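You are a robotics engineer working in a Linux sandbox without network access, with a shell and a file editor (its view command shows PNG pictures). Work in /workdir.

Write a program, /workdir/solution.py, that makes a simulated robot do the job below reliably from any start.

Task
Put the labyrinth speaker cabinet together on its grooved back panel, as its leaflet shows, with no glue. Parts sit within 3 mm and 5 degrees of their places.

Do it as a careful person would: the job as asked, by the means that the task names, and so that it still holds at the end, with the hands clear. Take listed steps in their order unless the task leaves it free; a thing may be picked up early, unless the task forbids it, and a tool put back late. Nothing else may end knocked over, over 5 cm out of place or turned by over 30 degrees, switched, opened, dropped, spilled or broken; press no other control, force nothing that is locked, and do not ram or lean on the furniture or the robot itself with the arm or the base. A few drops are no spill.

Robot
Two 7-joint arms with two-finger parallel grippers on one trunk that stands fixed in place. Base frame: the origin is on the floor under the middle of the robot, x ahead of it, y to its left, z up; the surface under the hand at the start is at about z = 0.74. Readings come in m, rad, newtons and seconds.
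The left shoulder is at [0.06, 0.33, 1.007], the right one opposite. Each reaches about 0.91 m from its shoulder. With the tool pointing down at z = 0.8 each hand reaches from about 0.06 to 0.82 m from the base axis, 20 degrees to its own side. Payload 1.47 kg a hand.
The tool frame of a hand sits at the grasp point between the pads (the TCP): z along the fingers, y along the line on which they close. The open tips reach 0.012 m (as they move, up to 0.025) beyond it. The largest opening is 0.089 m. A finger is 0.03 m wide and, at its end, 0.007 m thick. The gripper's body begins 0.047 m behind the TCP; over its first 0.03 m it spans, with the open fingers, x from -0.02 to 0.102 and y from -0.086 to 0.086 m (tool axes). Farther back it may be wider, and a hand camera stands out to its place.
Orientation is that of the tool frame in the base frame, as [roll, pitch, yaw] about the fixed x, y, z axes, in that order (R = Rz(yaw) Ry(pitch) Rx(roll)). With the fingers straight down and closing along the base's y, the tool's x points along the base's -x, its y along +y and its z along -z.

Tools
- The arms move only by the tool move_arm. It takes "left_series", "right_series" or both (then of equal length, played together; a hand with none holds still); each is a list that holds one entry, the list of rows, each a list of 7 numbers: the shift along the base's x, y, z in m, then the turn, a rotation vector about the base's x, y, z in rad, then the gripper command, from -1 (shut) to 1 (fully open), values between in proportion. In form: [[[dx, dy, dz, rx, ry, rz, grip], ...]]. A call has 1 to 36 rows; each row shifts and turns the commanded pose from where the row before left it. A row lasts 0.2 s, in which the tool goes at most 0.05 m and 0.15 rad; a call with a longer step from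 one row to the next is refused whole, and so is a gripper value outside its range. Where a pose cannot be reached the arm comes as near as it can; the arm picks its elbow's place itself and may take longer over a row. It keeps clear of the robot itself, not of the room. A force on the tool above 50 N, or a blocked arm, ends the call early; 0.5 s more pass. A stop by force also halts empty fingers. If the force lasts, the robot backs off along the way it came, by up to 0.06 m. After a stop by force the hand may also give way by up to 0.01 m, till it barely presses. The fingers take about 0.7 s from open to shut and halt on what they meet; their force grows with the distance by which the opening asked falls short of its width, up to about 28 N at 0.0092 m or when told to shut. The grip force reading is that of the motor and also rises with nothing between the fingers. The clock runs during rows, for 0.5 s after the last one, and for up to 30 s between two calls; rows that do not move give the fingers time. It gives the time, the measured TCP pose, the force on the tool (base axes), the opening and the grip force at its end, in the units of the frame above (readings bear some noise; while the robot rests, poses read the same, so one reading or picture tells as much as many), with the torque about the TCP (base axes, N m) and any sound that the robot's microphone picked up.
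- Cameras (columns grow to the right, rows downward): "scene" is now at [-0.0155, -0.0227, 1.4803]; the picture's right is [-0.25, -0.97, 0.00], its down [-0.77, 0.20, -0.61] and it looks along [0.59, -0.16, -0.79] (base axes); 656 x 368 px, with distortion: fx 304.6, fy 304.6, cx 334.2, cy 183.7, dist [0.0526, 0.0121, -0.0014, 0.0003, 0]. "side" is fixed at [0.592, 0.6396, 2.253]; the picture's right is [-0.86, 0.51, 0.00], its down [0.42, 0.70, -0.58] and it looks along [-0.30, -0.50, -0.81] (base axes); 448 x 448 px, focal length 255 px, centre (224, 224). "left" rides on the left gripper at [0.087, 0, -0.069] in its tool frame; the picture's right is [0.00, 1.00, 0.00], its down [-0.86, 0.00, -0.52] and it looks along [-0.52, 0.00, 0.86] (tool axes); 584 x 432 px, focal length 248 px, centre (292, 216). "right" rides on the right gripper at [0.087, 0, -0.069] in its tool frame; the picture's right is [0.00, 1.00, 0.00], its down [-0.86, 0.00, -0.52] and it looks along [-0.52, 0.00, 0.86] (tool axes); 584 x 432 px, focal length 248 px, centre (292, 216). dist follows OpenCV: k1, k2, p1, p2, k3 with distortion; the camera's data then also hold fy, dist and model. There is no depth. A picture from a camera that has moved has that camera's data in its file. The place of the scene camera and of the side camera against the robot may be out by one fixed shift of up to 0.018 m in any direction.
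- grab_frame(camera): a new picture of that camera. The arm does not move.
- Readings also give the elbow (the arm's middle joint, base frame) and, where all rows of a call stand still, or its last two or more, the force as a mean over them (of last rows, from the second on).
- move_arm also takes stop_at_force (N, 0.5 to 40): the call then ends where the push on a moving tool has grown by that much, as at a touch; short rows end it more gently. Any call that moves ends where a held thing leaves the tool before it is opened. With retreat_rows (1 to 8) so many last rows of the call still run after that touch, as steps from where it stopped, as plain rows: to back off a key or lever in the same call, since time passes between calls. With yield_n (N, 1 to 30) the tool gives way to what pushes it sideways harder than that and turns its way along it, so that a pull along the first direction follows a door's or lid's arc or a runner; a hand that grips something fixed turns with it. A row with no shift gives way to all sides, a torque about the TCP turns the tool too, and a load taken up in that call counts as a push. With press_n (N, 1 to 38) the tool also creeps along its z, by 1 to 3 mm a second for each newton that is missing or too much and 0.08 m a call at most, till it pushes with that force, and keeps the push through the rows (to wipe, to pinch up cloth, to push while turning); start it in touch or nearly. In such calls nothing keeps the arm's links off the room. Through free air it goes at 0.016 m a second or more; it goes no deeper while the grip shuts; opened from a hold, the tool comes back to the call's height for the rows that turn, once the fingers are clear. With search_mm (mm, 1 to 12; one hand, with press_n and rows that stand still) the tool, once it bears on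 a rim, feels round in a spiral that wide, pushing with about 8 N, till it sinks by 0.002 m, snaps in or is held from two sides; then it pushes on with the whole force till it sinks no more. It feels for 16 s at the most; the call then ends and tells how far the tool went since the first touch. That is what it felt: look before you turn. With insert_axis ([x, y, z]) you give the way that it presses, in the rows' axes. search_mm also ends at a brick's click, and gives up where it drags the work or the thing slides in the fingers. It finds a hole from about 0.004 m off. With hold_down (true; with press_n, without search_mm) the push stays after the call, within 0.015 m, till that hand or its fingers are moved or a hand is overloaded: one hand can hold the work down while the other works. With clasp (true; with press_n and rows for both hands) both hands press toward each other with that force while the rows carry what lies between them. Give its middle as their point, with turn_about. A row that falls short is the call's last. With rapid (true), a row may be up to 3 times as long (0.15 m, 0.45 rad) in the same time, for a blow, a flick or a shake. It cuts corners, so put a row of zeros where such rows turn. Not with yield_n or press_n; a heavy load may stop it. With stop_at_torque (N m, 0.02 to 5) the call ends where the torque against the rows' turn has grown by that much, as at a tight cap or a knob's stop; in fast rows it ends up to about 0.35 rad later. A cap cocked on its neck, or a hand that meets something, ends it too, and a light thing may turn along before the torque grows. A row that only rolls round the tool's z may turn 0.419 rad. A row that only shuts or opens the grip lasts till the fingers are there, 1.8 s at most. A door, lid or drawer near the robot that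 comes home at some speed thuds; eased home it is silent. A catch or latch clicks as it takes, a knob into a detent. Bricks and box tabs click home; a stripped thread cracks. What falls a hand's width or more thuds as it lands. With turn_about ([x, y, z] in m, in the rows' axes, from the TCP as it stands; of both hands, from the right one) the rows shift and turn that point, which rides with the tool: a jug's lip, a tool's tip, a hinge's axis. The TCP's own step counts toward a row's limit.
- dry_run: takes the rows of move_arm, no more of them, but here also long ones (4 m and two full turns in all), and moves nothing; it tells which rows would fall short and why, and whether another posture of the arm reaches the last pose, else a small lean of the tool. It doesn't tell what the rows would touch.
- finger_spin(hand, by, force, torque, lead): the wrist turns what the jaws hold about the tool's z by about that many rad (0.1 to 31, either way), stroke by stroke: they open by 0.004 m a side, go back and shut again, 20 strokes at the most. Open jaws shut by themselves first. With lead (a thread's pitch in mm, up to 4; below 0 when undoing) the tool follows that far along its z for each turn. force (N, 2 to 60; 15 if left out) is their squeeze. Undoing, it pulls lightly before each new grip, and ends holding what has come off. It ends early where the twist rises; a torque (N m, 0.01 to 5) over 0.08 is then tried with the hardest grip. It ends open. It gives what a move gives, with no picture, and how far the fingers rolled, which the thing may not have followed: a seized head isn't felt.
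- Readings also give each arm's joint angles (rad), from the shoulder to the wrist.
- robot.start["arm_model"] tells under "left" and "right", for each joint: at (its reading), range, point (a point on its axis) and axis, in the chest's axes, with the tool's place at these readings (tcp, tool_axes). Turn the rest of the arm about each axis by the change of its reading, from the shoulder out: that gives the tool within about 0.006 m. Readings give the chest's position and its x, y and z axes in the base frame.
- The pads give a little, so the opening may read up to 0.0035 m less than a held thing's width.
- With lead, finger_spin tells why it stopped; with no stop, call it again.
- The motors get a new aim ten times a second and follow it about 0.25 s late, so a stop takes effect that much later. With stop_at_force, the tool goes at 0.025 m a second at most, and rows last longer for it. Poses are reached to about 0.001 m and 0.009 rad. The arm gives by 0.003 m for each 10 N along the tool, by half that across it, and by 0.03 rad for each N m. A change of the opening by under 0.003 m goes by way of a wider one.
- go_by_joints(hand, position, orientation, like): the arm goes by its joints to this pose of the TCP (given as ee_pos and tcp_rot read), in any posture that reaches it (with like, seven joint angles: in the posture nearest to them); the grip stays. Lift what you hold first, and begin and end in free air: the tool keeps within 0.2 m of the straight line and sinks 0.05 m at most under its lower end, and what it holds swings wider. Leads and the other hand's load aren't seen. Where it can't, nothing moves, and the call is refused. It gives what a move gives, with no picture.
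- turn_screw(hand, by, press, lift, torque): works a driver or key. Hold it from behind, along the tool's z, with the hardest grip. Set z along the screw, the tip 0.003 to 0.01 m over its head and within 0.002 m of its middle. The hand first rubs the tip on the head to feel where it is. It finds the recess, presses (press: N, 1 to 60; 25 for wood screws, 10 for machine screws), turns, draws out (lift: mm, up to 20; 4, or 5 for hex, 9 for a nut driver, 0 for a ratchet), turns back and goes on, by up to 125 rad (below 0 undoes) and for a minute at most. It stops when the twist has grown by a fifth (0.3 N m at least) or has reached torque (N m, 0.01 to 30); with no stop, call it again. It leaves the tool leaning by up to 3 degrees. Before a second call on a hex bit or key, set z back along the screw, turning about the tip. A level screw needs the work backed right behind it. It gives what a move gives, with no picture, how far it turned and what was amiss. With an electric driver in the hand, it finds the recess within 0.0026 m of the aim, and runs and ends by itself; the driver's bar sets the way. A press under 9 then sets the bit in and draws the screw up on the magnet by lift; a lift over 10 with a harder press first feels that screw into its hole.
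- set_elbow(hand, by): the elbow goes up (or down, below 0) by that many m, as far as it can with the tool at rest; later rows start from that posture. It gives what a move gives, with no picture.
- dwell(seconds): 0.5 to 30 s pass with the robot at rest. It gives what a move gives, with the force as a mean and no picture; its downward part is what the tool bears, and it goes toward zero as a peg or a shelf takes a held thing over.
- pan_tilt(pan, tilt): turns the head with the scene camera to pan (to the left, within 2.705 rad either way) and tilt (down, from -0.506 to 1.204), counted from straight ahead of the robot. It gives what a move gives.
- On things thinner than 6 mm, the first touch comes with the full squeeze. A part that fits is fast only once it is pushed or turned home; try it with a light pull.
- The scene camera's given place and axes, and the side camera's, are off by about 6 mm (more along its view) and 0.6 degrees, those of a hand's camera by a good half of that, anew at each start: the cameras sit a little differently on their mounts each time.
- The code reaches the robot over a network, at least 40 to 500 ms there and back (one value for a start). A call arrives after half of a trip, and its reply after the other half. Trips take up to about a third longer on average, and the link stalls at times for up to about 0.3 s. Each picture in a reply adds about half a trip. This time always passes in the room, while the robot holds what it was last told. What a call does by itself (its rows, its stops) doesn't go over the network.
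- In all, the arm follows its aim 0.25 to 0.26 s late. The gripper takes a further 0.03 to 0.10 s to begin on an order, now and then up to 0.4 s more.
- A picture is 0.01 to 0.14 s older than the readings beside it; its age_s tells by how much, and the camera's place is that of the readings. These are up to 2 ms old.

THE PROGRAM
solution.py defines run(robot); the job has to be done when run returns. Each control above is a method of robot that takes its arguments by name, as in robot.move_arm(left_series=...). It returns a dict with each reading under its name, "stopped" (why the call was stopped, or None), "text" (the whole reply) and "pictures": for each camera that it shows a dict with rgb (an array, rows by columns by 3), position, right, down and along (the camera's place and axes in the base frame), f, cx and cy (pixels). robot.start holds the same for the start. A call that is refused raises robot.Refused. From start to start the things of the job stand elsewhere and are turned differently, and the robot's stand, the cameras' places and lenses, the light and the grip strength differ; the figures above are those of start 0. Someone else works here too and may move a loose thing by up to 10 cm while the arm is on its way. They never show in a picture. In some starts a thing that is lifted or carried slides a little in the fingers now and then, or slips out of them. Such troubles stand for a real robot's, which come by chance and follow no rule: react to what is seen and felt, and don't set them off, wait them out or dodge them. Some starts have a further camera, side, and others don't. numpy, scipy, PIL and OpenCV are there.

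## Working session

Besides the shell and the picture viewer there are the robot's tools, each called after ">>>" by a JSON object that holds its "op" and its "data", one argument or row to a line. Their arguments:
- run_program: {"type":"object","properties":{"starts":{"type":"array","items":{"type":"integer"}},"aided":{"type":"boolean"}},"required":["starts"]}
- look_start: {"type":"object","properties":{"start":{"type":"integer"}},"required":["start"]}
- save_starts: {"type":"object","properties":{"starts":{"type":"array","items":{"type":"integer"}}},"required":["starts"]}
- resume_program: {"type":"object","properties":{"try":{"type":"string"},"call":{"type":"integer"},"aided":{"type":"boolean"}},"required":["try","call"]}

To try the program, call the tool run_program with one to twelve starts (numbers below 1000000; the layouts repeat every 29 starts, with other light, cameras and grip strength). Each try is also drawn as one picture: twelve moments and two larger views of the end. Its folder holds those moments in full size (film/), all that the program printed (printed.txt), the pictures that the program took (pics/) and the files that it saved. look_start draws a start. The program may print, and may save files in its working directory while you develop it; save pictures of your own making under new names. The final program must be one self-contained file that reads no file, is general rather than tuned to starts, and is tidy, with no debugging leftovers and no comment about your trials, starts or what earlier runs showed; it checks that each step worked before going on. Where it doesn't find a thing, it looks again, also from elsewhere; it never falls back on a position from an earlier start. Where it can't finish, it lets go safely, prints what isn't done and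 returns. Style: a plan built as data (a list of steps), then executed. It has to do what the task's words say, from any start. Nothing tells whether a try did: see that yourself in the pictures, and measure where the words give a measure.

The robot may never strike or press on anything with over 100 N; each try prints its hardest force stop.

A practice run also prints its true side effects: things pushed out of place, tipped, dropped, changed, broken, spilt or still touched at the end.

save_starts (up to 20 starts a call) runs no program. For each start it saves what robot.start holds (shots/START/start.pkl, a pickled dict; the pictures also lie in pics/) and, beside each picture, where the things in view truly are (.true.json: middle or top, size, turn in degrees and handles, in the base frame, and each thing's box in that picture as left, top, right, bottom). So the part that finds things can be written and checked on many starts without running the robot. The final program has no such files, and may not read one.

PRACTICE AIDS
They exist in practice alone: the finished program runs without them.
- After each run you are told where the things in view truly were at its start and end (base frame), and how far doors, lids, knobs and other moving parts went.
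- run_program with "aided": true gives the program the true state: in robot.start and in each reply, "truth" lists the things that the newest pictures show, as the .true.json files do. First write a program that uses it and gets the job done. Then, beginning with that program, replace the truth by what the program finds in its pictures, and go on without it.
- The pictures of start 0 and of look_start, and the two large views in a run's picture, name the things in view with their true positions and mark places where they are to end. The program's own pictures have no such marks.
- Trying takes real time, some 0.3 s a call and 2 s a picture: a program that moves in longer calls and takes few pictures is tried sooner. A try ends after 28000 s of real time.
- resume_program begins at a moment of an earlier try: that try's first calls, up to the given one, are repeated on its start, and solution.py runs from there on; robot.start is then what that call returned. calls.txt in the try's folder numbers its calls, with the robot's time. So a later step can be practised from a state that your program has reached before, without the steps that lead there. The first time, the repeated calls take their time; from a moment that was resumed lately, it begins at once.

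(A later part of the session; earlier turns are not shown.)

```bash
cd /workdir && sed -n 190,380p src/f_plan.py
```

```text
            room = np.minimum(clearance(points, self.obstacles),
                              clearance(arm.forearm(tools[usable]), self.obstacles, FOREARM_RADIUS))
            cost[usable] += (np.where(room < 0.7 * MM, np.inf, 2 * np.maximum(1 - room / (7 * MM), 0) ** 2)
                             + self.bench.clutter.cost(points))
        return cost

    def costs(self, arm, poses, spare=None, fitting=False):
        """The costs of holding the part at the poses, by grasp, pose and symmetry."""
        turned = np.array(poses)[:, None] @ self.symmetries
        fits = np.arange(len(self.symmetries)) < self.handling.fitting_turns
        hands = [grasp.hand(grasp.width + spare if spare else grasp.opening) for grasp in self.grasps]
        return np.array([self.hand_costs(arm, turned @ grasp.T, hand, (fits & grasp.fitting) | (not fitting))
                         for grasp, hand in zip(self.grasps, hands)])

    def entry_costs(self, arm, entries, fitting):
        return np.stack([self.costs(arm, entry, 8 * MM, fitting).mean(1) for entry in entries], 1)

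    def pick_costs(self):
        """The costs of picking the part up, by hand, grasp and symmetry."""
        tools = [self.part.where() @ self.symmetries @ grasp.T for grasp in self.grasps]
        return np.array([[self.hand_costs(arm, T, grasp.hand(grasp.opening)) + self.bench.bad_luck(arm, T) + grasp.cost
                          for grasp, T in zip(self.grasps, tools)] for arm in self.bench.arms])

    def choose_pluck(self):
        """How to pinch a board or damper from above by its edges, however it lies: hand and grasp, or None."""
        T, shape, options = self.part.where(), self.part.shape, [(np.inf, None)]
        if shape in (DOWEL, BAFFLE):
            return None
        skin, thickness = box_skin(shape.half, 2 * MM) @ T[:3, :3].T, 2 * shape.half.min()
        headings = np.add.outer(np.arctan2(T[1, :3], T[0, :3]), (0, np.pi)).ravel()
        for heading, along, depth in grid(headings, np.arange(-48, 49, 12) * MM, np.arange(6, 40, 3) * MM):
            points = skin @ tool_axes(heading)
            points = points[np.abs(points[:, 0] - along) < 0.012]
            if abs(along) > shape.half.max() - 0.01 or not len(points):
                continue
            tip = points[:, 2].min() + depth
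            held = points[points[:, 2] < tip, 1]
            width = np.ptp(held)
            if max(thickness, 0.75 * np.ptp(points[:, 1])) <= width + MM < WIDEST - 8 * MM:
                place = (along, held.min() + width / 2, tip - finger_reach(width))
                tool = pose(T[:3, 3], axes=tool_axes(heading)) @ pose(place)
                cost = 20 * abs(along) + 100 * width - 200 * min(depth, np.ptp(points[:, 2]))
                slack = width - thickness + 3 * MM
                grasp = Grasp(inverse(T) @ tool, thickness, width + 9 * MM, cost, False, False, slack)
                options += [(cost + self.hand_costs(arm, tool[None], grasp.hand(grasp.opening))[0]
                             + self.bench.bad_luck(arm, tool), (arm, grasp)) for arm in self.bench.arms]
        return min(options, key=lambda option: option[0])[1]

    def clear_shifts(self):
        """The shifts, shortest first, by which the part can slide without pushing anything."""
        T, shape = self.part.where(), self.part.shape
        skin, long_way = apply(T, shape.skin), T[:3, shape.half.argmax()]
        others = [(b.where(), b.shape.half) for b in self.obstacles if self.part.distance_from(b) < 0.16]
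        directions = spin(np.outer(np.arange(12) * 30 * DEG, UP)) @ unit(long_way * (1, 1, 0))
        for length, direction in product((0.012, 0.025, 0.05, 0.09, 0.15), directions):
            path = skin + np.linspace(0, length, 8)[:, None, None] * direction
            rooms = [box_distance(path, *other).min(1) for other in others]
            rooms.append(-self.bench.clutter.depth_at(path).max(1))
            if all(room.min() > min(room[0], 2 * MM) - MM for room in rooms) and path[-1, :, 0].min() > 0.27:
                yield direction * length

    def choose_drag(self):
        """How to drag a lying part by its top to where it can be picked up: hand, tool pose and shift, or None."""
        T, shape, hand, options = self.part.where(), self.part.shape, gripper_points(0), []
        if shape.depth_below(T) > shape.half.min() + 0.015:
            return None
        long_way = T[:3, shape.half.argmax()] * shape.half.max()
        ways = grid((0, 0.6, -0.6), np.arange(24) * 15 * DEG, (0, 0.35, 0.7))
        presses = {arm: np.array([pressing(T[:3, 3] + long_way * along + UP * shape.half.min(), heading, arm, lean)
                                  for along, heading, lean in ways]) for arm in self.bench.arms}
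        for shift in self.clear_shifts():
            if options and np.linalg.norm(shift) > np.linalg.norm(options[0][3]) + 0.03:
                break
            picking = min((self.costs(arm, [shifted(T, shift)]).min((1, 2)) + self.own).min() for arm in presses)
            for arm, tools in presses.items() if np.isfinite(picking) else ():
                costs = np.max([self.hand_costs(arm, pose(shift * s) @ tools, hand) for s in (0, 0.5, 1)], axis=0)
                costs += self.bench.bad_luck(arm, tools)
                costs += 30 * np.linalg.norm(apply(tools, [UP * finger_reach(0)])[:, 0] - T[:3, 3], axis=1)
                if np.isfinite(costs.min()):
                    options.append((costs.min() + picking, arm, tools[costs.argmin()], shift))
        return min(options, key=lambda option: option[0])[1:] if options else None

    def in_the_way(self):
        """The fewest other parts that have to go, from the top down, before the part can be picked up."""
        everything = self.obstacles
        near = [b for b in everything if b.shape in HANDLING and self.part.distance_from(b) < 0.06]
        for count in range(4):
            options = []
            for group in combinations(near, count):
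                self.obstacles = [body for body in everything if body not in group]
                options.append((self.pick_costs().min() + sum(8 * b.shape.half[0] for b in group), group))
            cost, group = min(options, key=lambda option: option[0], default=(np.inf, ()))
            if np.isfinite(cost):
                return sorted(group, key=lambda b: -b.where()[2, 3])
        raise Astray('lies where the fingers cannot get at it', self.part)

    def find_meetings(self, place):
        """For each hand and grasp, the ways to offer the part: (cost, other grasp, symmetry, pose)."""
        meetings = {arm: [[] for _ in self.grasps] for arm in self.bench.arms}
        for i, given in enumerate(self.grasps):
            boxes = gripper_boxes(given.opening)
            for j, taken in enumerate(self.grasps):
                tools = self.symmetries @ taken.T
                chosen = np.flatnonzero(taken.square & (np.abs(tools[:, :3, 2] @ given.T[:3, 2] + 0.1) < 0.45))
                points = apply(inverse(given.T) @ tools[chosen], gripper_points(taken.opening))
                rooms = np.min([box_distance(points, T, half).min(-1) for T, half in boxes], axis=0)
                for k, room in zip(chosen[rooms > 3 * MM], rooms[rooms > 3 * MM]):
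                    for giver, taker in (self.bench.arms, self.bench.arms[::-1]):
                        poses = offers(given.T, tools[k], giver, place)
                        cost = giver.strain(poses @ given.T) + taker.strain(poses @ tools[k]) + max(2 - room / 0.006, 0)
                        meetings[giver][i].append((cost.min(), j, k, poses[cost.argmin()]))
        return meetings

    def allow_regrasps(self, handovers):
        """Lowers the value of each grasp by what setting the part down or handing it over can gain."""
        arms = self.bench.arms
        if self.stands is None:
            self.stands = self.bench.free_stands(self.part)
            self.standing = {arm: self.costs(arm, self.stands) for arm in arms}
        if handovers and self.meetings is None:
            self.meetings = self.find_meetings(np.r_[self.stands[0][:2, 3], 0.92])
        for _ in range(3):
            self.onward = SET_DOWN_COST + np.min([(self.standing[arm].min(2) + (self.own + self.value[arm])[:, None])
                                                  [:len(self.handling.grasps)].min(0) for arm in arms], axis=0)
            for arm in arms:
                self.value[arm] = np.minimum(self.value[arm], (self.standing[arm].min(2) + self.onward).min(1))
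                for i in range(len(self.grasps)) if self.meetings else ():
                    self.value[arm][i] = min(self.value[arm][i], self.best_meeting(arm, i)[0])

    def best_meeting(self, arm, i):
        value = self.value[self.bench.other(arm)]
        options = [(cost + HANDOVER_COST + self.own[j] + value[j], j, k, T) for cost, j, k, T in self.meetings[arm][i]]
        return min(options, key=lambda option: option[0], default=(np.inf,))

    def widen_until(self, total):
        for limit, handovers in ((SET_DOWN_COST + 3, False), (SET_DOWN_COST + HANDOVER_COST + 3, True)):
            if total() > limit:
                self.allow_regrasps(handovers)
        if not np.isfinite(total()):
            raise Blocked('cannot be held in any useful way', self.part)

    def choose_pick(self):
        """The hand, the grasp and the symmetry with which to pick the part up."""
        arms, costs = self.bench.arms, self.pick_costs()
        if not np.isfinite(costs.min()):
            raise Blocked('is hemmed in', self.part)

        def totals():
            return costs + np.array([self.value[arm] for arm in arms])[..., None]

        self.widen_until(lambda: totals().min())
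        a, i, k = np.unravel_index(totals().argmin(), costs.shape)
        return arms[a], self.grasps[i], self.symmetries[k]

    def choose_move(self):
        """What the hand that holds the part does next, as the name of a move and its arguments."""
        arm = self.part.carrier
        direct = self.direct[arm][-1]
        self.widen_until(lambda: self.value[arm][-1] - 4)
        if direct.min() <= self.value[arm][-1]:
            entry, k = np.unravel_index(direct.argmin(), direct.shape)
            return 'enter', self.symmetries[k], entry
        costs = self.standing[arm][-1] + self.onward[:, None]
        if self.meetings is None or costs.min() <= self.best_meeting(arm, -1)[0]:
            stand, k = np.unravel_index(costs.argmin(), costs.shape)
            return 'set down', self.symmetries[k], self.stands[stand]
        _, j, k, T = self.best_meeting(arm, -1)
        return 'hand over', self.symmetries[k], (self.grasps[j], T @ self.symmetries[k])


def pressing(point, heading, arm, lean):
    """The tool pose, leaning towards the arm's shoulder, at which the shut fingertips touch the point."""
    axes = tool_axes(heading, np.cross(unit((point - arm.shoulder) * (1, 1, 0)), UP) * lean)
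    tips = gripper_points(0) @ axes.T
    return pose(point - tips[tips[:, 2] < tips[:, 2].min() + MM].mean(0), axes=axes)


def offers(given, taken, giver, place):
    """Poses of a part at which two hands with these grasps lean alike, each from its own side."""
    down, across = unit(given[:3, 2] + taken[:3, 2]), unit(given[:3, 2] - taken[:3, 2])
    own = np.stack([across, down, np.cross(across, down)], 1)
    poses = []
    for yaw in (0, 0.5, -0.5):
        pointing = spin(UP * yaw) @ (0, -giver.side, 0)
        axes = np.stack([pointing, -UP, np.cross(pointing, -UP)], 1) @ own.T
        poses.append(pose(place - axes @ (given[:3, 3] + taken[:3, 3]) / 2, axes=axes))
    return np.array(poses)
```

```bash
cd /workdir && sed -n 1,330p src/g_bench.py
```

```text
# ---------------------------------------------------------------- the bench: looking, moving, picking

KIT = [(PANEL, 0.0075, []), (BAFFLE, 0.034, []), (RACK, 0.01, IN_RACK), (BLOCK, 0.01, IN_BLOCK),
       (DAMPER, 0.023, []), (DAMPER, 0.023, [])]
SURVEY_EYES = {'left': [(0.47, 0.01, 1.18), (0.65, 0.19, 1.15), (0.67, 0.37, 1.15)],
               'right': [(0.47, -0.05, 1.18), (0.65, -0.25, 1.15), (0.62, -0.47, 1.15)]}
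SURVEY_SHIFTS = [(0, 0, 0), (-0.05, 0.07, -0.04), (-0.08, -0.07, 0.03)]
# Heading from the arm's bearing, pitch, distance, and where the camera aims beside the panel's middle.
CALIBRATION_LOOKS = [(30, 10, 0.26, (0, 0.11, 0)), (100, 0, 0.17, (0, -0.06, 0)), (170, 15, 0.22, (-0.03, 0.1, 0)),
                     (200, -15, 0.19, (0, 0, 0)), (250, 0, 0.25, (0, -0.11, 0))]
# Where to start fitting a known body, and with which reaches in pixels.
NEARBY = [(np.zeros(3), (5, 3, 2, 1.5, 1.5)), (np.zeros(3), (14, 10, 7, 5, 3, 2, 1.5, 1.5))]
FARTHER = [(spin(UP * k * np.pi / 4)[:, 0] * 0.01, (8, 5, 3, 2, 1.5, 1.5)) for k in range(8)]
# How a board may stand in its groove: how high each of its ends is, and how far it leans (degrees).
POSTURES = [(*ends, 0) for ends in grid(*[(0, GROOVE_DEPTH)] * 2)] + [(0, 0, lean) for lean in (8, -8, 10.5, -10.5)]
STEEP, SLANTING = 13 * DEG, -13 * DEG
FAINT_DOWEL, PLAIN_DOWEL = 0.2, 0.42


def looking_at(point, heading, pitch, distance):
    """The tool pose whose camera sees the point from that distance, clear of the fingers."""
    axes = spin(UP * heading) @ spin((0, pitch, 0)) @ DOWNWARD
    camera = pose(axes=axes) @ CAMERA_MOUNT
    return pose(point - unit(camera[:3, 2] - 0.2 * camera[:3, 1]) * distance - camera[:3, 3], axes=axes)


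def broadside(dowel):
    """The pitch of a look that shows a dowel's length."""
    return SLANTING if abs(dowel.T[2, 2]) > 0.7 else STEEP


class Bench:
    def __init__(self, robot):
        self.robot = robot
        self.arms = [Arm(robot, name, self.report) for name in ('left', 'right')]
        self.bodies, self.missing, self.failed_grasps, self.hemmed_in = [], [], [], []
        self.panel = self.clutter = None
        self.searched_in_vain = False

    def report(self, reply):
        for arm in self.arms:
            arm.read(reply)

    def other(self, arm):
        return self.arms[arm is self.arms[0]]

    def riders(self, body):
        return [other for other in self.bodies if other.carrier is body]

    # -------- moving

    def bulk(self, arm):
        """Points on the hand and its load, in the tool frame."""
        points = gripper_points(WIDEST if arm.grip > 0.07 else 0.03)
        return np.vstack([points, apply(arm.load.T, arm.load.shape.corners)]) if arm.load else points

    def above_all(self, arm, T):
        """The pose raised till the hand and its load pass over everything, and within reach."""
        points = self.bulk(arm)
        tops = [apply(b.where(), b.shape.corners)[:, 2].max() for b in self.bodies if not b.in_hand()]
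        lack = max(tops + [0.81]) + 0.02 - apply(T, points)[:, 2].min()
        return arm.within_reach(raised(T, max(lack, 0)))

    def route(self, arm, goal):
        """The paths up, over and down to a pose, which turn only where there is room."""
        start, end = self.above_all(arm, arm.aim), self.above_all(arm, goal)
        turning = np.linalg.norm(gap(start, end)[1]) > 0.4
        limit = OPEN_AIR_X - np.linalg.norm(self.bulk(arm)[:, :2], axis=1).max()
        first, last = [shifted(T, AXES[0] * min(limit - T[0, 3], 0) * turning) for T in (start, end)]
        rise = arm.line(arm.aim, start, 0.02) + [start] + arm.line(start, first)
        over = [self.above_all(arm, T) for T in arm.swing(first, last)] or [last]
        return rise, over, arm.line(last, end) + [end] + arm.line(end, goal, 0.02)

    def travel(self, arm, goal, alone=True):
        """Takes a hand to a pose. A leaning hand that gets stuck on the way is stood upright."""
        if alone:
            self.park(self.other(arm))
        rise, over, sink = self.route(arm, goal)
        stop = None
        if not (arm.at_ease() or arm.load) or not arm.can_follow(rise + over + sink):
            first, last = [arm.within_reach(raised(T, max(0.98 - T[2, 3], 0)), 0.02) for T in (rise[-1], over[-1])]
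            stop = arm.send(rise + arm.line(rise[-1], first)) or arm.fly(last)
            rise, over, sink = self.route(arm, goal)
        stop = stop or arm.send(rise + over + sink)
        if stop == FELL_SHORT and np.linalg.norm(lean_of(arm.aim)) > 25 * DEG:
            upright = pose(arm.aim[:3, 3] + (0.04, 0, 0.05), axes=tool_axes(heading_of(arm.aim)))
            arm.feel(self.above_all(arm, upright), 12)
        if stop:
            self.failed_grasps.append((arm, goal))
            raise Trouble(f'the {arm.name} arm did not get there: {stop}')

    def park(self, arm):
        if np.linalg.norm(gap(arm.aim, arm.parking)[0]) > 0.1:
            self.travel(arm, arm.parking, alone=False)

    def bad_luck(self, arm, tools):
        """An extra cost for tool poses near those that have failed."""
        cost = np.zeros(tools.shape[:-2])
        for hand, T in self.failed_grasps:
            near = np.linalg.norm(tools[..., :3, 3] - T[:3, 3], axis=-1) < 0.09
            cost += 3 * (hand is arm) * near * (np.abs(tools[..., :3, :3] - T[:3, :3]).max((-1, -2)) < 0.15)
        return cost

    # -------- looking

    def picture(self, arm):
        return View(arm, self.robot.grab_frame(camera=arm.name)['pictures'][arm.name], self.arms)

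    def look(self, arm, T, alone=True):
        self.travel(arm, self.above_all(arm, arm.within_reach(T, 0.02)), alone)
        return self.picture(arm)

    def survey(self, aside=(0, 0, 0)):
        """Pictures of the whole table from above."""
        views = []
        for arm in self.arms:
            if not arm.load:
                arm.grip = WIDEST
                axes = spin(UP * arm.side * 90 * DEG) @ spin((0, 20 * DEG, 0)) @ DOWNWARD
                views += [self.look(arm, pose(eye - axes @ CAMERA_MOUNT[:3, 3] + aside, axes=axes))
                          for eye in SURVEY_EYES[arm.name]]
        return views

    def calibrate(self):
        """Finds how each camera sits on its hand, by looking at the panel from all round."""
        views, middle = [], self.panel.T[:3, 3]
        for arm in self.arms[::-1]:
            for turn, pitch, distance, aside in CALIBRATION_LOOKS:
                heading = arm.bearing(pose(middle, axes=DOWNWARD)) + arm.side * turn * DEG
                point = middle + spin(UP * heading) @ aside
                views.append(self.look(arm, looking_at(point, heading, pitch * DEG, distance)))
        fit(self.panel, views, self.bodies, ON_TABLE, (12, 10, 8, 6, 4, 3, 2, 1.5, 1.5), self.arms)
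        checks = [fit(replace(self.panel), [view], self.bodies, SEATED * 1e-2, (1.5,)) for view in views]
        if min(check.support for check in checks if check.count > 100) < 0.45:
            raise Trouble('does not show alike from all sides', self.panel)

    def search(self, body, riders, views, area=BENCH, sweep=np.pi):
        """Looks for a body that stands as before, turned by up to sweep. Tells whether it was found."""
        shape = composite(body.shape, [(r.shape, r.T) for r in riders]) if riders else body.shape
        sights = [Sight(view, self.bodies) for view in views]
        step = np.clip(shape.half.max() / 12, 5 * MM, 8 * MM)
        poses, scores = climb(shape, scatter(shape, body.T, sights, step, area, sweep), sights, step)
        if not len(poses) or scores[0] < 0.4:
            return False
        body.T = poses[0]
        self.bodies += [body] + riders
        fit(body, views, self.bodies, reaches=(4, 3, 2, 1.5))
        return True

    def find_kit(self):
        """Looks for the whole kit, if need be anew from elsewhere."""
        for aside in SURVEY_SHIFTS:
            try:
                return self.make_out_kit(self.survey(aside))
            except Trouble as trouble:
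                print(trouble)
                self.bodies = []
        raise Trouble('the kit cannot be found')

    def make_out_kit(self, views):
        for arm in self.arms:
            arm.mount = CAMERA_MOUNT.copy()
            warmth = np.concatenate([view.warmth[:245].ravel() for view in views if view.arm is arm])
            arm.cast = np.median(warmth[np.abs(warmth) < 0.3])
        for shape, height, contents in KIT:
            body = Body(shape, pose(UP * (TABLE + height)))
            riders = [Body(s, T.copy(), body, SEATED if s is DOWEL else ON_TABLE) for s, T in contents]
            if not self.search(body, riders, views):
                raise Trouble(f'found no {shape.name}')
            if shape is PANEL:
                self.panel = body
                fit(body, views, self.bodies, ON_TABLE, (8, 6, 4, 3, 2), self.arms)
                self.calibrate()
            if shape is BAFFLE:
                self.bodies.append(Body(REST, body.T @ UNDER_BAFFLE))
        self.clutter = Clutter([Sight(view, self.bodies) for view in views])

    def track(self, body, views):
        """Corrects a body's pose by the pictures, and tries farther afield as long as it fits badly."""
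        before, fits = body.T, []
        for aside, reaches in NEARBY + FARTHER * (body.carrier is None):
            body.T = shifted(before, aside)
            result = fit(body, views, self.bodies, body.play, reaches)
            fits.append((result.merit - 0.05 * bool(fits), result, body.T))
            if result.support > 0.75 or result.count < 20:
                break
        _, result, body.T = max(fits, key=lambda entry: entry[0])
        return result

    def refit(self, body, views, least=0.5):
        """Follows a body that the pictures ought to show."""
        before = body.T
        if self.track(body, views).support < least:
            body.T = before
            raise Trouble('is not where it was', body)

    def sight_dowel(self, part, views):
        """Corrects the pose of a loose dowel by close pictures, and tells whether they show it."""
        sights = [Sight(view, [b for b in self.bodies if b is not part]) for view in views]
        yaws = np.arange(0, np.pi, 0.15) if abs(part.T[2, 2]) < 0.2 else [0]
        turned = [turned_about(part.T[:3, 3], UP * yaw) @ part.T for yaw in yaws]
        shifts = grid(range(-16, 17, 2), range(-16, 17, 2), [0]) * MM
        nearby = np.array([shifted(T, shift) for T in turned for shift in shifts])
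        poses, scores = climb(DOWEL, nearby, sights, 3 * MM, ANY_WAY if part.play is FREE else LEVEL, 10)
        if scores[0] > PLAIN_DOWEL:
            part.T = min(poses[0] @ np.array(FLIPS), key=lambda T: np.linalg.norm(gap(T, part.T)[1]))
        return scores[0] > PLAIN_DOWEL

    def check_hold(self, part, views):
        """Corrects a held part's pose by the pictures, allowing that it has slid or has only seemed to."""
        before, fits = part.T, []
        slides = np.outer(np.r_[0, 3:16:1.5], unit(-part.carrier.T[2, :3] * (1, 0, 1)))
        if part.shape is DOWEL:
            slides = np.outer((0, 3, -3, 6, -6), before[:3, 2] * (1, 0, 1))
        play = IN_HAND * (1, 1, 1, 5 if part.shape is BAFFLE else 1, 1, 1)
        gripped = pose(inverse(part.carrier.grasp.T)[:3, 3], axes=before[:3, :3])
        starts = [(T, 0, (2, 1.5, 1.5)) for T in (before, gripped)]
        starts += [(shifted(before, slide * MM), 0.06 * slide.any(), (8, 5, 3, 2, 1.5, 1.5)) for slide in slides]
        for start, doubt, reaches in starts:
            part.T = start
            result = fit(part, views, self.bodies, play, reaches)
            doubt += min(40 * np.linalg.norm(gap(start, part.T)[0]), 0.15)
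            fits.append((result.merit - doubt, result.support, part.T))
        _, support, part.T = max(fits, key=lambda entry: entry[0])
        if support < 0.6 and fit(part, views, self.bodies, np.array(FREE) / 2, (5, 3, 2, 1.5, 1.5)).support < 0.65:
            part.T = before
            raise Astray('has moved in the fingers', part)

    def check_seat(self, board, views):
        """Corrects the pose of a board on the panel by whether it leans, or has an end on the rim of its groove."""
        if board.shape not in BOARDS or board.carrier is not self.panel:
            return
        before, foot, fits = board.T, -UP * board.shape.half[2], []
        flat = pose(np.r_[apply(before, foot)[:2], BOARD_HEIGHT], axes=board.shape.laid_flat(before))
        for first, second, lean in POSTURES:
            pitched = pose(axes=spin((0, (first - second) / 2 / board.shape.half[0], 0)))
            board.T = raised(flat, (first + second) / 2) @ turned_about(foot, (lean * DEG, 0, 0)) @ pitched
            result = fit(board, views, self.bodies, ON_RIM, (4, 3, 2, 1.5, 1.5))
            fits.append((result.merit - 0.06 * bool(fits), result, board.T))
        _, result, T = max(fits, key=lambda entry: entry[0])
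        moved = np.abs(apply(T, board.shape.corners) - apply(before, board.shape.corners)).max()
        board.T = T if moved > 4 * MM and result.count >= 60 and result.support > 0.6 else before

    # -------- finding things again

    def look_around(self, point, distance=0.28, pitch=STEEP):
        """Pictures of a place from three sides."""
        arm = min((a for a in self.arms if not a.load), key=lambda a: np.linalg.norm(point - a.shoulder))
        arm.grip = WIDEST
        bearing = arm.bearing(pose(point, axes=DOWNWARD))
        looks = [looking_at(point, bearing + arm.side * turn * DEG, lean, distance)
                 for turn, lean in ((70, pitch), (165, min(pitch, 0)), (260, pitch))]
        return [self.look(arm, T) for T in looks[::1 if arm.joints[6] < 0 else -1]]

    def lose(self, body):
        riders = self.riders(body)
        body.pass_to(None)
        self.bodies = [b for b in self.bodies if b is not body and b not in riders]
        self.missing.append((body, riders))

    def audit(self, views, point, suspects=()):
        """Corrects the poses of all that stands near the point, and gives up as missing what is not there."""
        for body in sorted(self.bodies, key=lambda b: b.carrier is not None):
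            faint = body.shape is REST or (body.shape is DOWEL and getattr(body.carrier, 'shape', None) is not BLOCK)
            far = np.linalg.norm((body.where()[:3, 3] - point)[:2]) > 0.16
            if faint or far or body not in self.bodies or body.in_hand():
                continue
            self.check_seat(body, views)
            before = body.T
            result = self.track(body, views)
            if result.count < 100 or result.support < 0.6:
                body.T = before
            if result.count >= 60 and result.support < (0.6 if body in suspects else 0.35 if body.carrier else 0.5):
                self.lose(body)

    def guesses(self, part, sights, area):
        """The likeliest poses of a fallen part with their scores, in groups: flat, leaning, and tipped over."""
        shape, last = part.shape, toppled(part.shape, part.T)
        terrain, step = Terrain(self.bodies), np.clip(shape.half.max() / 8, 3 * MM, 12 * MM)
        for leaning, spacing in ((False, step), (True, 1.5 * step)):
            places = grid(np.arange(*area[:, 0], spacing), np.arange(*area[:, 1], spacing))
            poses = strew(shape, terrain, sights, places[self.clutter.depth_at(places) < 0.004], spacing, leaning)
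            if shape is DOWEL:
                low = poses[:, 2, 3] - DOWEL.depth_below(poses) < TABLE + (0.072 if self.searched_in_vain else 0.065)
                yield climb(shape, poses[low], sights, step, ANY_WAY if leaning else LEVEL, 60)
            else:
                yield climb(shape, np.concatenate([poses, last[:1]]), sights, step, ANY_WAY, 60)
        yield climb(shape, last, sights, step / 2, ANY_WAY)

    def overlaps(self, part):
        """Whether the part's pose would have it inside another part."""
        points = apply(part.where(), 0.75 * part.shape.core)
        return any(box_distance(points, body.where(), body.shape.half).min() < -3 * MM
                   for body in self.bodies if body.shape in (*BOARDS, PANEL, BAFFLE))

    def search_fallen(self, part, views, area):
        """Looks for a board or damper that may lie in any way. Returns the pictures if they show it."""
        shape, terrain, fits = part.shape, Terrain(self.bodies), []
        for poses, scores in self.guesses(part, [Sight(view, self.bodies) for view in views], area):
            for T, score in zip(*distinct(shape, poses[scores > 0.2], scores[scores > 0.2], 8, 0.01)):
                for flip in [flip for flip in FLIPS if (T @ flip)[2, 2] > 0] if shape is BAFFLE else FLIPS[:1]:
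                    part.T = T @ flip
                    for play, bonus in ((FREE, 0), (ON_TABLE, 0.04)):
                        result = fit(part, views, self.bodies, play, (5, 3, 2, 1.5, 1.5))
                        if result.support > (0.55 if self.searched_in_vain else 0.7) and not self.overlaps(part):
                            fits.append((result.merit + 0.2 * score + bonus, result.support, part.T, play))
                        part.T = terrain.bedded(shape, part.T)
            fits.sort(key=lambda entry: -entry[0])
            if fits and fits[0][1] > 0.8:
                break
        if fits:
            part.T, part.play = fits[0][2:]
            part.T[2, 3] = max(part.T[2, 3], TABLE + shape.depth_below(part.T))
            self.find_holes(part, views)
        return views if fits else None

    def search_dowel(self, part, views, area):
        """Looks for a dowel, and returns the close pictures that confirm it. One that
        fell right over its hole in the block is felt for there first."""
        for block, (_, T) in [(b, hole) for b in self.bodies if b.shape is BLOCK for hole in IN_BLOCK]:
            last, *others = [np.linalg.norm((block.T @ T - S)[:2, 3]) for S in [part.T]
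                             + [b.where() for b in self.riders(block)] + [S for _, S in self.failed_grasps]]
            if last < 0.01 and min(others, default=1) > 0.02:
                part.T, part.carrier, part.play = T, block, SEATED
                return views
        sights = [Sight(view, self.bodies) for view in views]
        plays = (ON_TABLE, FREE) if self.searched_in_vain else (ON_TABLE,)
        for play, (poses, scores) in zip(plays, self.guesses(part, sights, area)):
```

```bash
cd /workdir && sed -n 330,580p src/g_bench.py
```

```text
        for play, (poses, scores) in zip(plays, self.guesses(part, sights, area)):
            for T in distinct(DOWEL, poses[scores > FAINT_DOWEL], scores[scores > FAINT_DOWEL], 3, 0.03, True)[0]:
                part.T, part.play = T, play
                close = self.look_around(T[:3, 3], 0.17, broadside(part))
                if self.sight_dowel(part, close) and rate(DOWEL, part.T[None], sights, 0) > FAINT_DOWEL / 2:
                    return close
        return None

    def find_holes(self, part, views):
        """Turns the pose of a long wall over if its holes are on the other edge, and tells whether it did."""
        same, other = [sum(view.hole_darkness(part, part.where(view.tools) @ flip, self.bodies)
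                           for view in views) for flip in FLIPS[::2]]
        if part.shape is LONG_WALL and other > same:
            part.T = part.T @ FLIPS[2]
            return True
        return False

    def seek(self, views, area):
        """Searches an area in the pictures for all that is missing."""
        for body, riders in list(self.missing):
            last = body.T
            if body.shape not in HANDLING:
                found = self.search(body, riders, views, area, np.pi / 3)
            elif found := (self.search_dowel if body.shape is DOWEL else self.search_fallen)(body, views, area):
                body.sightings = tuple(found)
                self.bodies += [body] + riders
            if found:
                self.missing.remove((body, riders))
            else:
                body.T = last

    def withdraw(self, arm):
        """Takes a hand up and out of the work."""
        if not arm.load and arm.grip < arm.opening - 3 * MM:
            arm.set_grip(min(arm.opening + 0.01, WIDEST))
        if self.above_all(arm, arm.aim)[2, 3] > arm.aim[2, 3] + MM:
            arm.feel(arm.within_reach(backed(arm.aim, 0.02)), 12)
            arm.move(self.above_all(arm, arm.aim))

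    def unload(self, arm):
        """Sets down what a hand holds, however that lies in the fingers."""
        self.withdraw(arm)
        if arm.load:
            part = arm.load
            stands = self.free_stands(part, stances=[pose(axes=part.shape.laid_flat(DOWNWARD @ part.T[:3, :3]))])
            self.set_down(part, min(stands, key=lambda T: arm.strain(T @ inverse(part.T))), blind=True)

    def recover(self, trouble):
        """After a setback, clears the hands and finds out anew where things are."""
        body = trouble and trouble.body
        if isinstance(trouble, (Astray, Blocked)) and body.in_hand():
            self.unload(body.carrier)
        elif isinstance(trouble, Blocked):
            return self.set_free(body)
        loose_dowel = body and body.shape is DOWEL and (body.sightings or not body.carrier)
        if body in self.bodies and (isinstance(trouble, Astray) or loose_dowel):
            self.lose(body)
        for arm in self.arms:
            self.withdraw(arm)
        if body and not self.missing:
            point = np.r_[body.where()[:2, 3], TABLE + 0.03]
            self.audit(self.look_around(point), point, [body])
        return self.find_missing()

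    def find_missing(self):
        """Looks where things were last, then all over the table, then into the cabinet and under the baffle."""
        for pitch in (STEEP, SLANTING):
            if self.missing:
                self.search_around(self.missing[0][0].T[:2, 3], pitch)
        for aside in SURVEY_SHIFTS:
            if self.missing:
                self.seek(self.survey(aside), BENCH)
        for end in (-0.06, 0.06):
            if self.missing and self.panel in self.bodies:
                self.search_around(apply(self.panel.T, (end, 0, 0))[:2])
        for baffle in [b for b in self.bodies if b.shape is BAFFLE and self.missing and self.panel in self.bodies]:
            before = replace(baffle)
            self.put_aside(baffle, before)
            self.search_around(before.where()[:2, 3])
        self.searched_in_vain = bool(self.missing)
        if self.missing:
            raise Trouble('is nowhere to be seen', self.missing[0][0])

    def search_around(self, place, pitch=STEEP):
        point = np.r_[place, TABLE + 0.03]
        views = self.look_around(point, pitch=pitch)
        self.seek(views, np.clip(place + np.array([[-0.13], [0.13]]), *BENCH))
        self.audit(views, point)

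    def set_free(self, part):
        """Gets a part out to where it can be gripped well. If it comes up again, another way is tried."""
        planner, clearing = Planner(self, part, [[part.where()]]), Body(CLEARING, pose(part.where()[:3, 3]))
        attempt = self.hemmed_in.count(part) % 4
        self.hemmed_in.append(part)
        if pluck := attempt % 2 == 0 and planner.choose_pluck():
            return self.pluck(part, *pluck)
        if drag := attempt < 3 and planner.choose_drag():
            return self.drag(part, *drag)
        for other in planner.in_the_way() + [part]:
            self.put_aside(other, clearing)

    def pluck(self, part, arm, grasp):
        self.pick(part, arm, grasp, np.eye(4))
        self.unload(arm)
        self.lose(part)

    def drag(self, part, arm, tool, shift):
        arm.grip = 0
        self.travel(arm, self.above_all(arm, tool))
        arm.feel(raised(tool, -0.01), 2)
        start = arm.aim
        if abs(start[2, 3] - tool[2, 3]) > 6 * MM:
            self.failed_grasps.append((arm, tool))
            raise Astray('is not under the fingertips', part)
        arm.send([start] * 4 + arm.line(start, shifted(start, shift), 0.005), press_n=5, **PRESS_DOWN)
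        self.lose(part)
        part.T = shifted(part.T, gap(start, arm.T)[0])
        arm.move(self.above_all(arm, arm.aim))

    def clear_hands(self):
        for task, arm in [(task, arm) for task in (self.unload, self.park) for arm in self.arms]:
            try:
                task(arm)
            except (Trouble, self.robot.Refused) as trouble:
                print(f'The {arm.name} hand is not clear: {trouble}')

    # -------- picking and setting down

    def close_on(self, arm, part, grasp):
        """From the look at a part to holding it."""
        tool = part.where() @ grasp.T
        arm.move(backed(tool, 0.035), still=0)
        stopped = arm.feel(tool, 6) or arm.settle(tool, min(grasp.width / 12, MM), tries=3)
        stopped = (stopped and np.linalg.norm(gap(arm.T, tool)[0]) > 2 * MM) or arm.set_grip(0)
        if stopped or not -4.5 * MM < arm.opening - grasp.width < 2 * MM + grasp.slack:
            self.failed_grasps.append((arm, tool))
            arm.set_grip(grasp.opening)
            arm.feel(arm.within_reach(backed(tool, 0.06)), 12)
            raise Trouble('does not come between the fingers', part)
        if isinstance(part.carrier, Arm):
            part.carrier.load = None
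        for dowel in [b for b in self.bodies if b.shape is DOWEL and b.carrier is part.carrier is self.panel]:
            if dowel is not part and dowel.distance_from(part) < -MM:
                dowel.pass_to(part)
        part.pass_to(arm)
        nominal = inverse(grasp.T)
        shift, turn = gap(nominal, part.T)
        part.T = pose(nominal[:3, 3] + shift * (1, 0, 1), axes=spin(turn * (0, 1, 0)) @ nominal[:3, :3])
        arm.load, arm.grasp = part, grasp

    def pick(self, part, arm, grasp, symmetry):
        """Picks a part up, unless a close look shows it so far off that the grasp has to be chosen anew."""
        part.T = part.T @ symmetry
        arm.grip, expected = grasp.opening, part.where()
        if part.shape is DOWEL and not part.carrier:
            view = self.look(arm, looking_at(expected[:3, 3], heading_of(expected @ grasp.T), broadside(part), 0.16))
            if not self.sight_dowel(part, [view, *part.sightings[:2 * (part.play is FREE)]]):
                raise Astray('is not where it was', part)
        self.travel(arm, arm.within_reach(backed(expected @ grasp.T, 0.075)))
        view = self.picture(arm)
        if part.carrier:
            self.refit(part.carrier, [view])
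        if part.shape is not DOWEL:
            self.refit(part, [view, *part.sightings])
        shift, turn = gap(expected, part.where())
        if np.linalg.norm(shift) > 6 * MM or np.linalg.norm(turn) > 8 * DEG:
            return
        self.close_on(arm, part, grasp)
        part.play, part.sightings = ON_TABLE, ()
        if arm.feel(arm.within_reach(raised(arm.aim, 0.016), 0.002), 15):
            raise Trouble('is caught', part)

    def release(self, arm):
        """Opens the fingers a little and draws them back along themselves."""
        arm.set_grip(max(arm.grasp.width, arm.opening) + 0.01)
        arm.feel(backed(arm.aim, 0.012), 8)
        arm.move(arm.within_reach(backed(arm.aim, 0.06)))

    def free_stands(self, part, *avoid, stances=None):
        """Poses at which a part could stand clear of all else: the baffle on its rest or the rack, if it can."""
        shape, found = part.shape, []
        others = [b for b in self.bodies if part not in (b, b.carrier)] + [Body(CABINET, self.panel.T), *avoid]
        floors = [(apply(b.where(), grid(*[np.linspace(-1, 1, 9)] * 2, [1]) * (b.shape.half - (0.02, 0.02, 0))), b)
                  for base in (REST, RACK) for b in others if b.shape is base and shape is BAFFLE]
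        floors.append((grid(np.arange(0.33, 0.7, 0.03), np.arange(-0.39, 0.4, 0.03), [TABLE]), None))
        for places, base in floors:
            for stance, yaw in product(stances or HANDLING[shape].stances, np.arange(6) * 30 * DEG):
                poses = np.array([pose(p + UP * shape.depth_below(stance), yaw) @ stance for p in places])
                points = apply(poses, shape.skin[::1 + len(shape.skin) // 300])
                room = np.min([box_distance(points, b.where(), b.shape.half).min(1) for b in others if b is not base]
                              + [-self.clutter.depth_at(points).max(1), points[..., 0].min(1) - 0.27], axis=0)
                aside = np.linalg.norm(places[:, :2] - (base.where()[:2, 3] if base else (0.46, 0)), axis=1)
                merit = 3 * np.minimum(room, 0.07) - aside * (6 if base else 0.5)
                found += list(distinct(shape, poses[room > 0.025], merit[room > 0.025], 3, 0.1)[0])
            if found:
                return found
        raise Trouble('has no free place to be set down on', part)

    def set_down(self, part, stand, blind=False):
        arm = part.carrier
        self.travel(arm, self.above_all(arm, stand @ inverse(part.T)))
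        if not (blind or arm.grasp.slack or part.shape is DOWEL):
            self.check_hold(part, [self.picture(arm)])
        tool = stand @ inverse(part.T)
        arm.move(raised(tool, 0.05 if blind else 0.015))
        arm.feel(raised(tool, -0.004), 3)
        arm.let_go()
        self.release(arm)
        part.T = pose(np.r_[part.T[:2, 3], stand[2, 3]], axes=stand[:3, :3])

    def hand_over(self, part, grasp, offer):
        giver, taker = part.carrier, self.other(part.carrier)
        self.travel(giver, offer @ inverse(part.T))
        taker.grip = grasp.opening
        self.travel(taker, backed(part.where() @ grasp.T, 0.12), alone=False)
        taker.move(backed(part.where() @ grasp.T, 0.07))
        self.check_hold(part, [self.picture(taker), self.picture(giver)])
        self.close_on(taker, part, grasp)
        giver.set_grip(giver.grasp.opening)
        giver.move(backed(giver.aim, 0.1))

    def deliver(self, part, entries, fitting=True):
        """Gets the part into a hand that can take it through one of the entries, and returns that one's index."""
        for _ in range(8):
            planner = Planner(self, part, entries, fitting)
            if not isinstance(part.carrier, Arm):
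                self.pick(part, *planner.choose_pick())
                continue
            move, symmetry, target = planner.choose_move()
            part.T = part.T @ inverse(symmetry)
            if move == 'enter':
                return target
            if move == 'set down':
                self.set_down(part, target)
            else:
                self.hand_over(part, *target)
        raise Trouble('does not come into the right grasp', part)

    def make_room(self, parts):
        """With both hands free, puts aside those of the parts that reach into the space of the cabinet."""
        for part in sorted(parts, key=lambda b: -b.where()[2, 3]):
            if part.distance_from(Body(CABINET, self.panel.T)) < 0.015 and not any(arm.load for arm in self.arms):
                self.put_aside(part)

    def put_aside(self, part, *avoid):
        stands = self.free_stands(part, *avoid)
        self.set_down(part, stands[self.deliver(part, [[T] for T in stands], fitting=False)])
```

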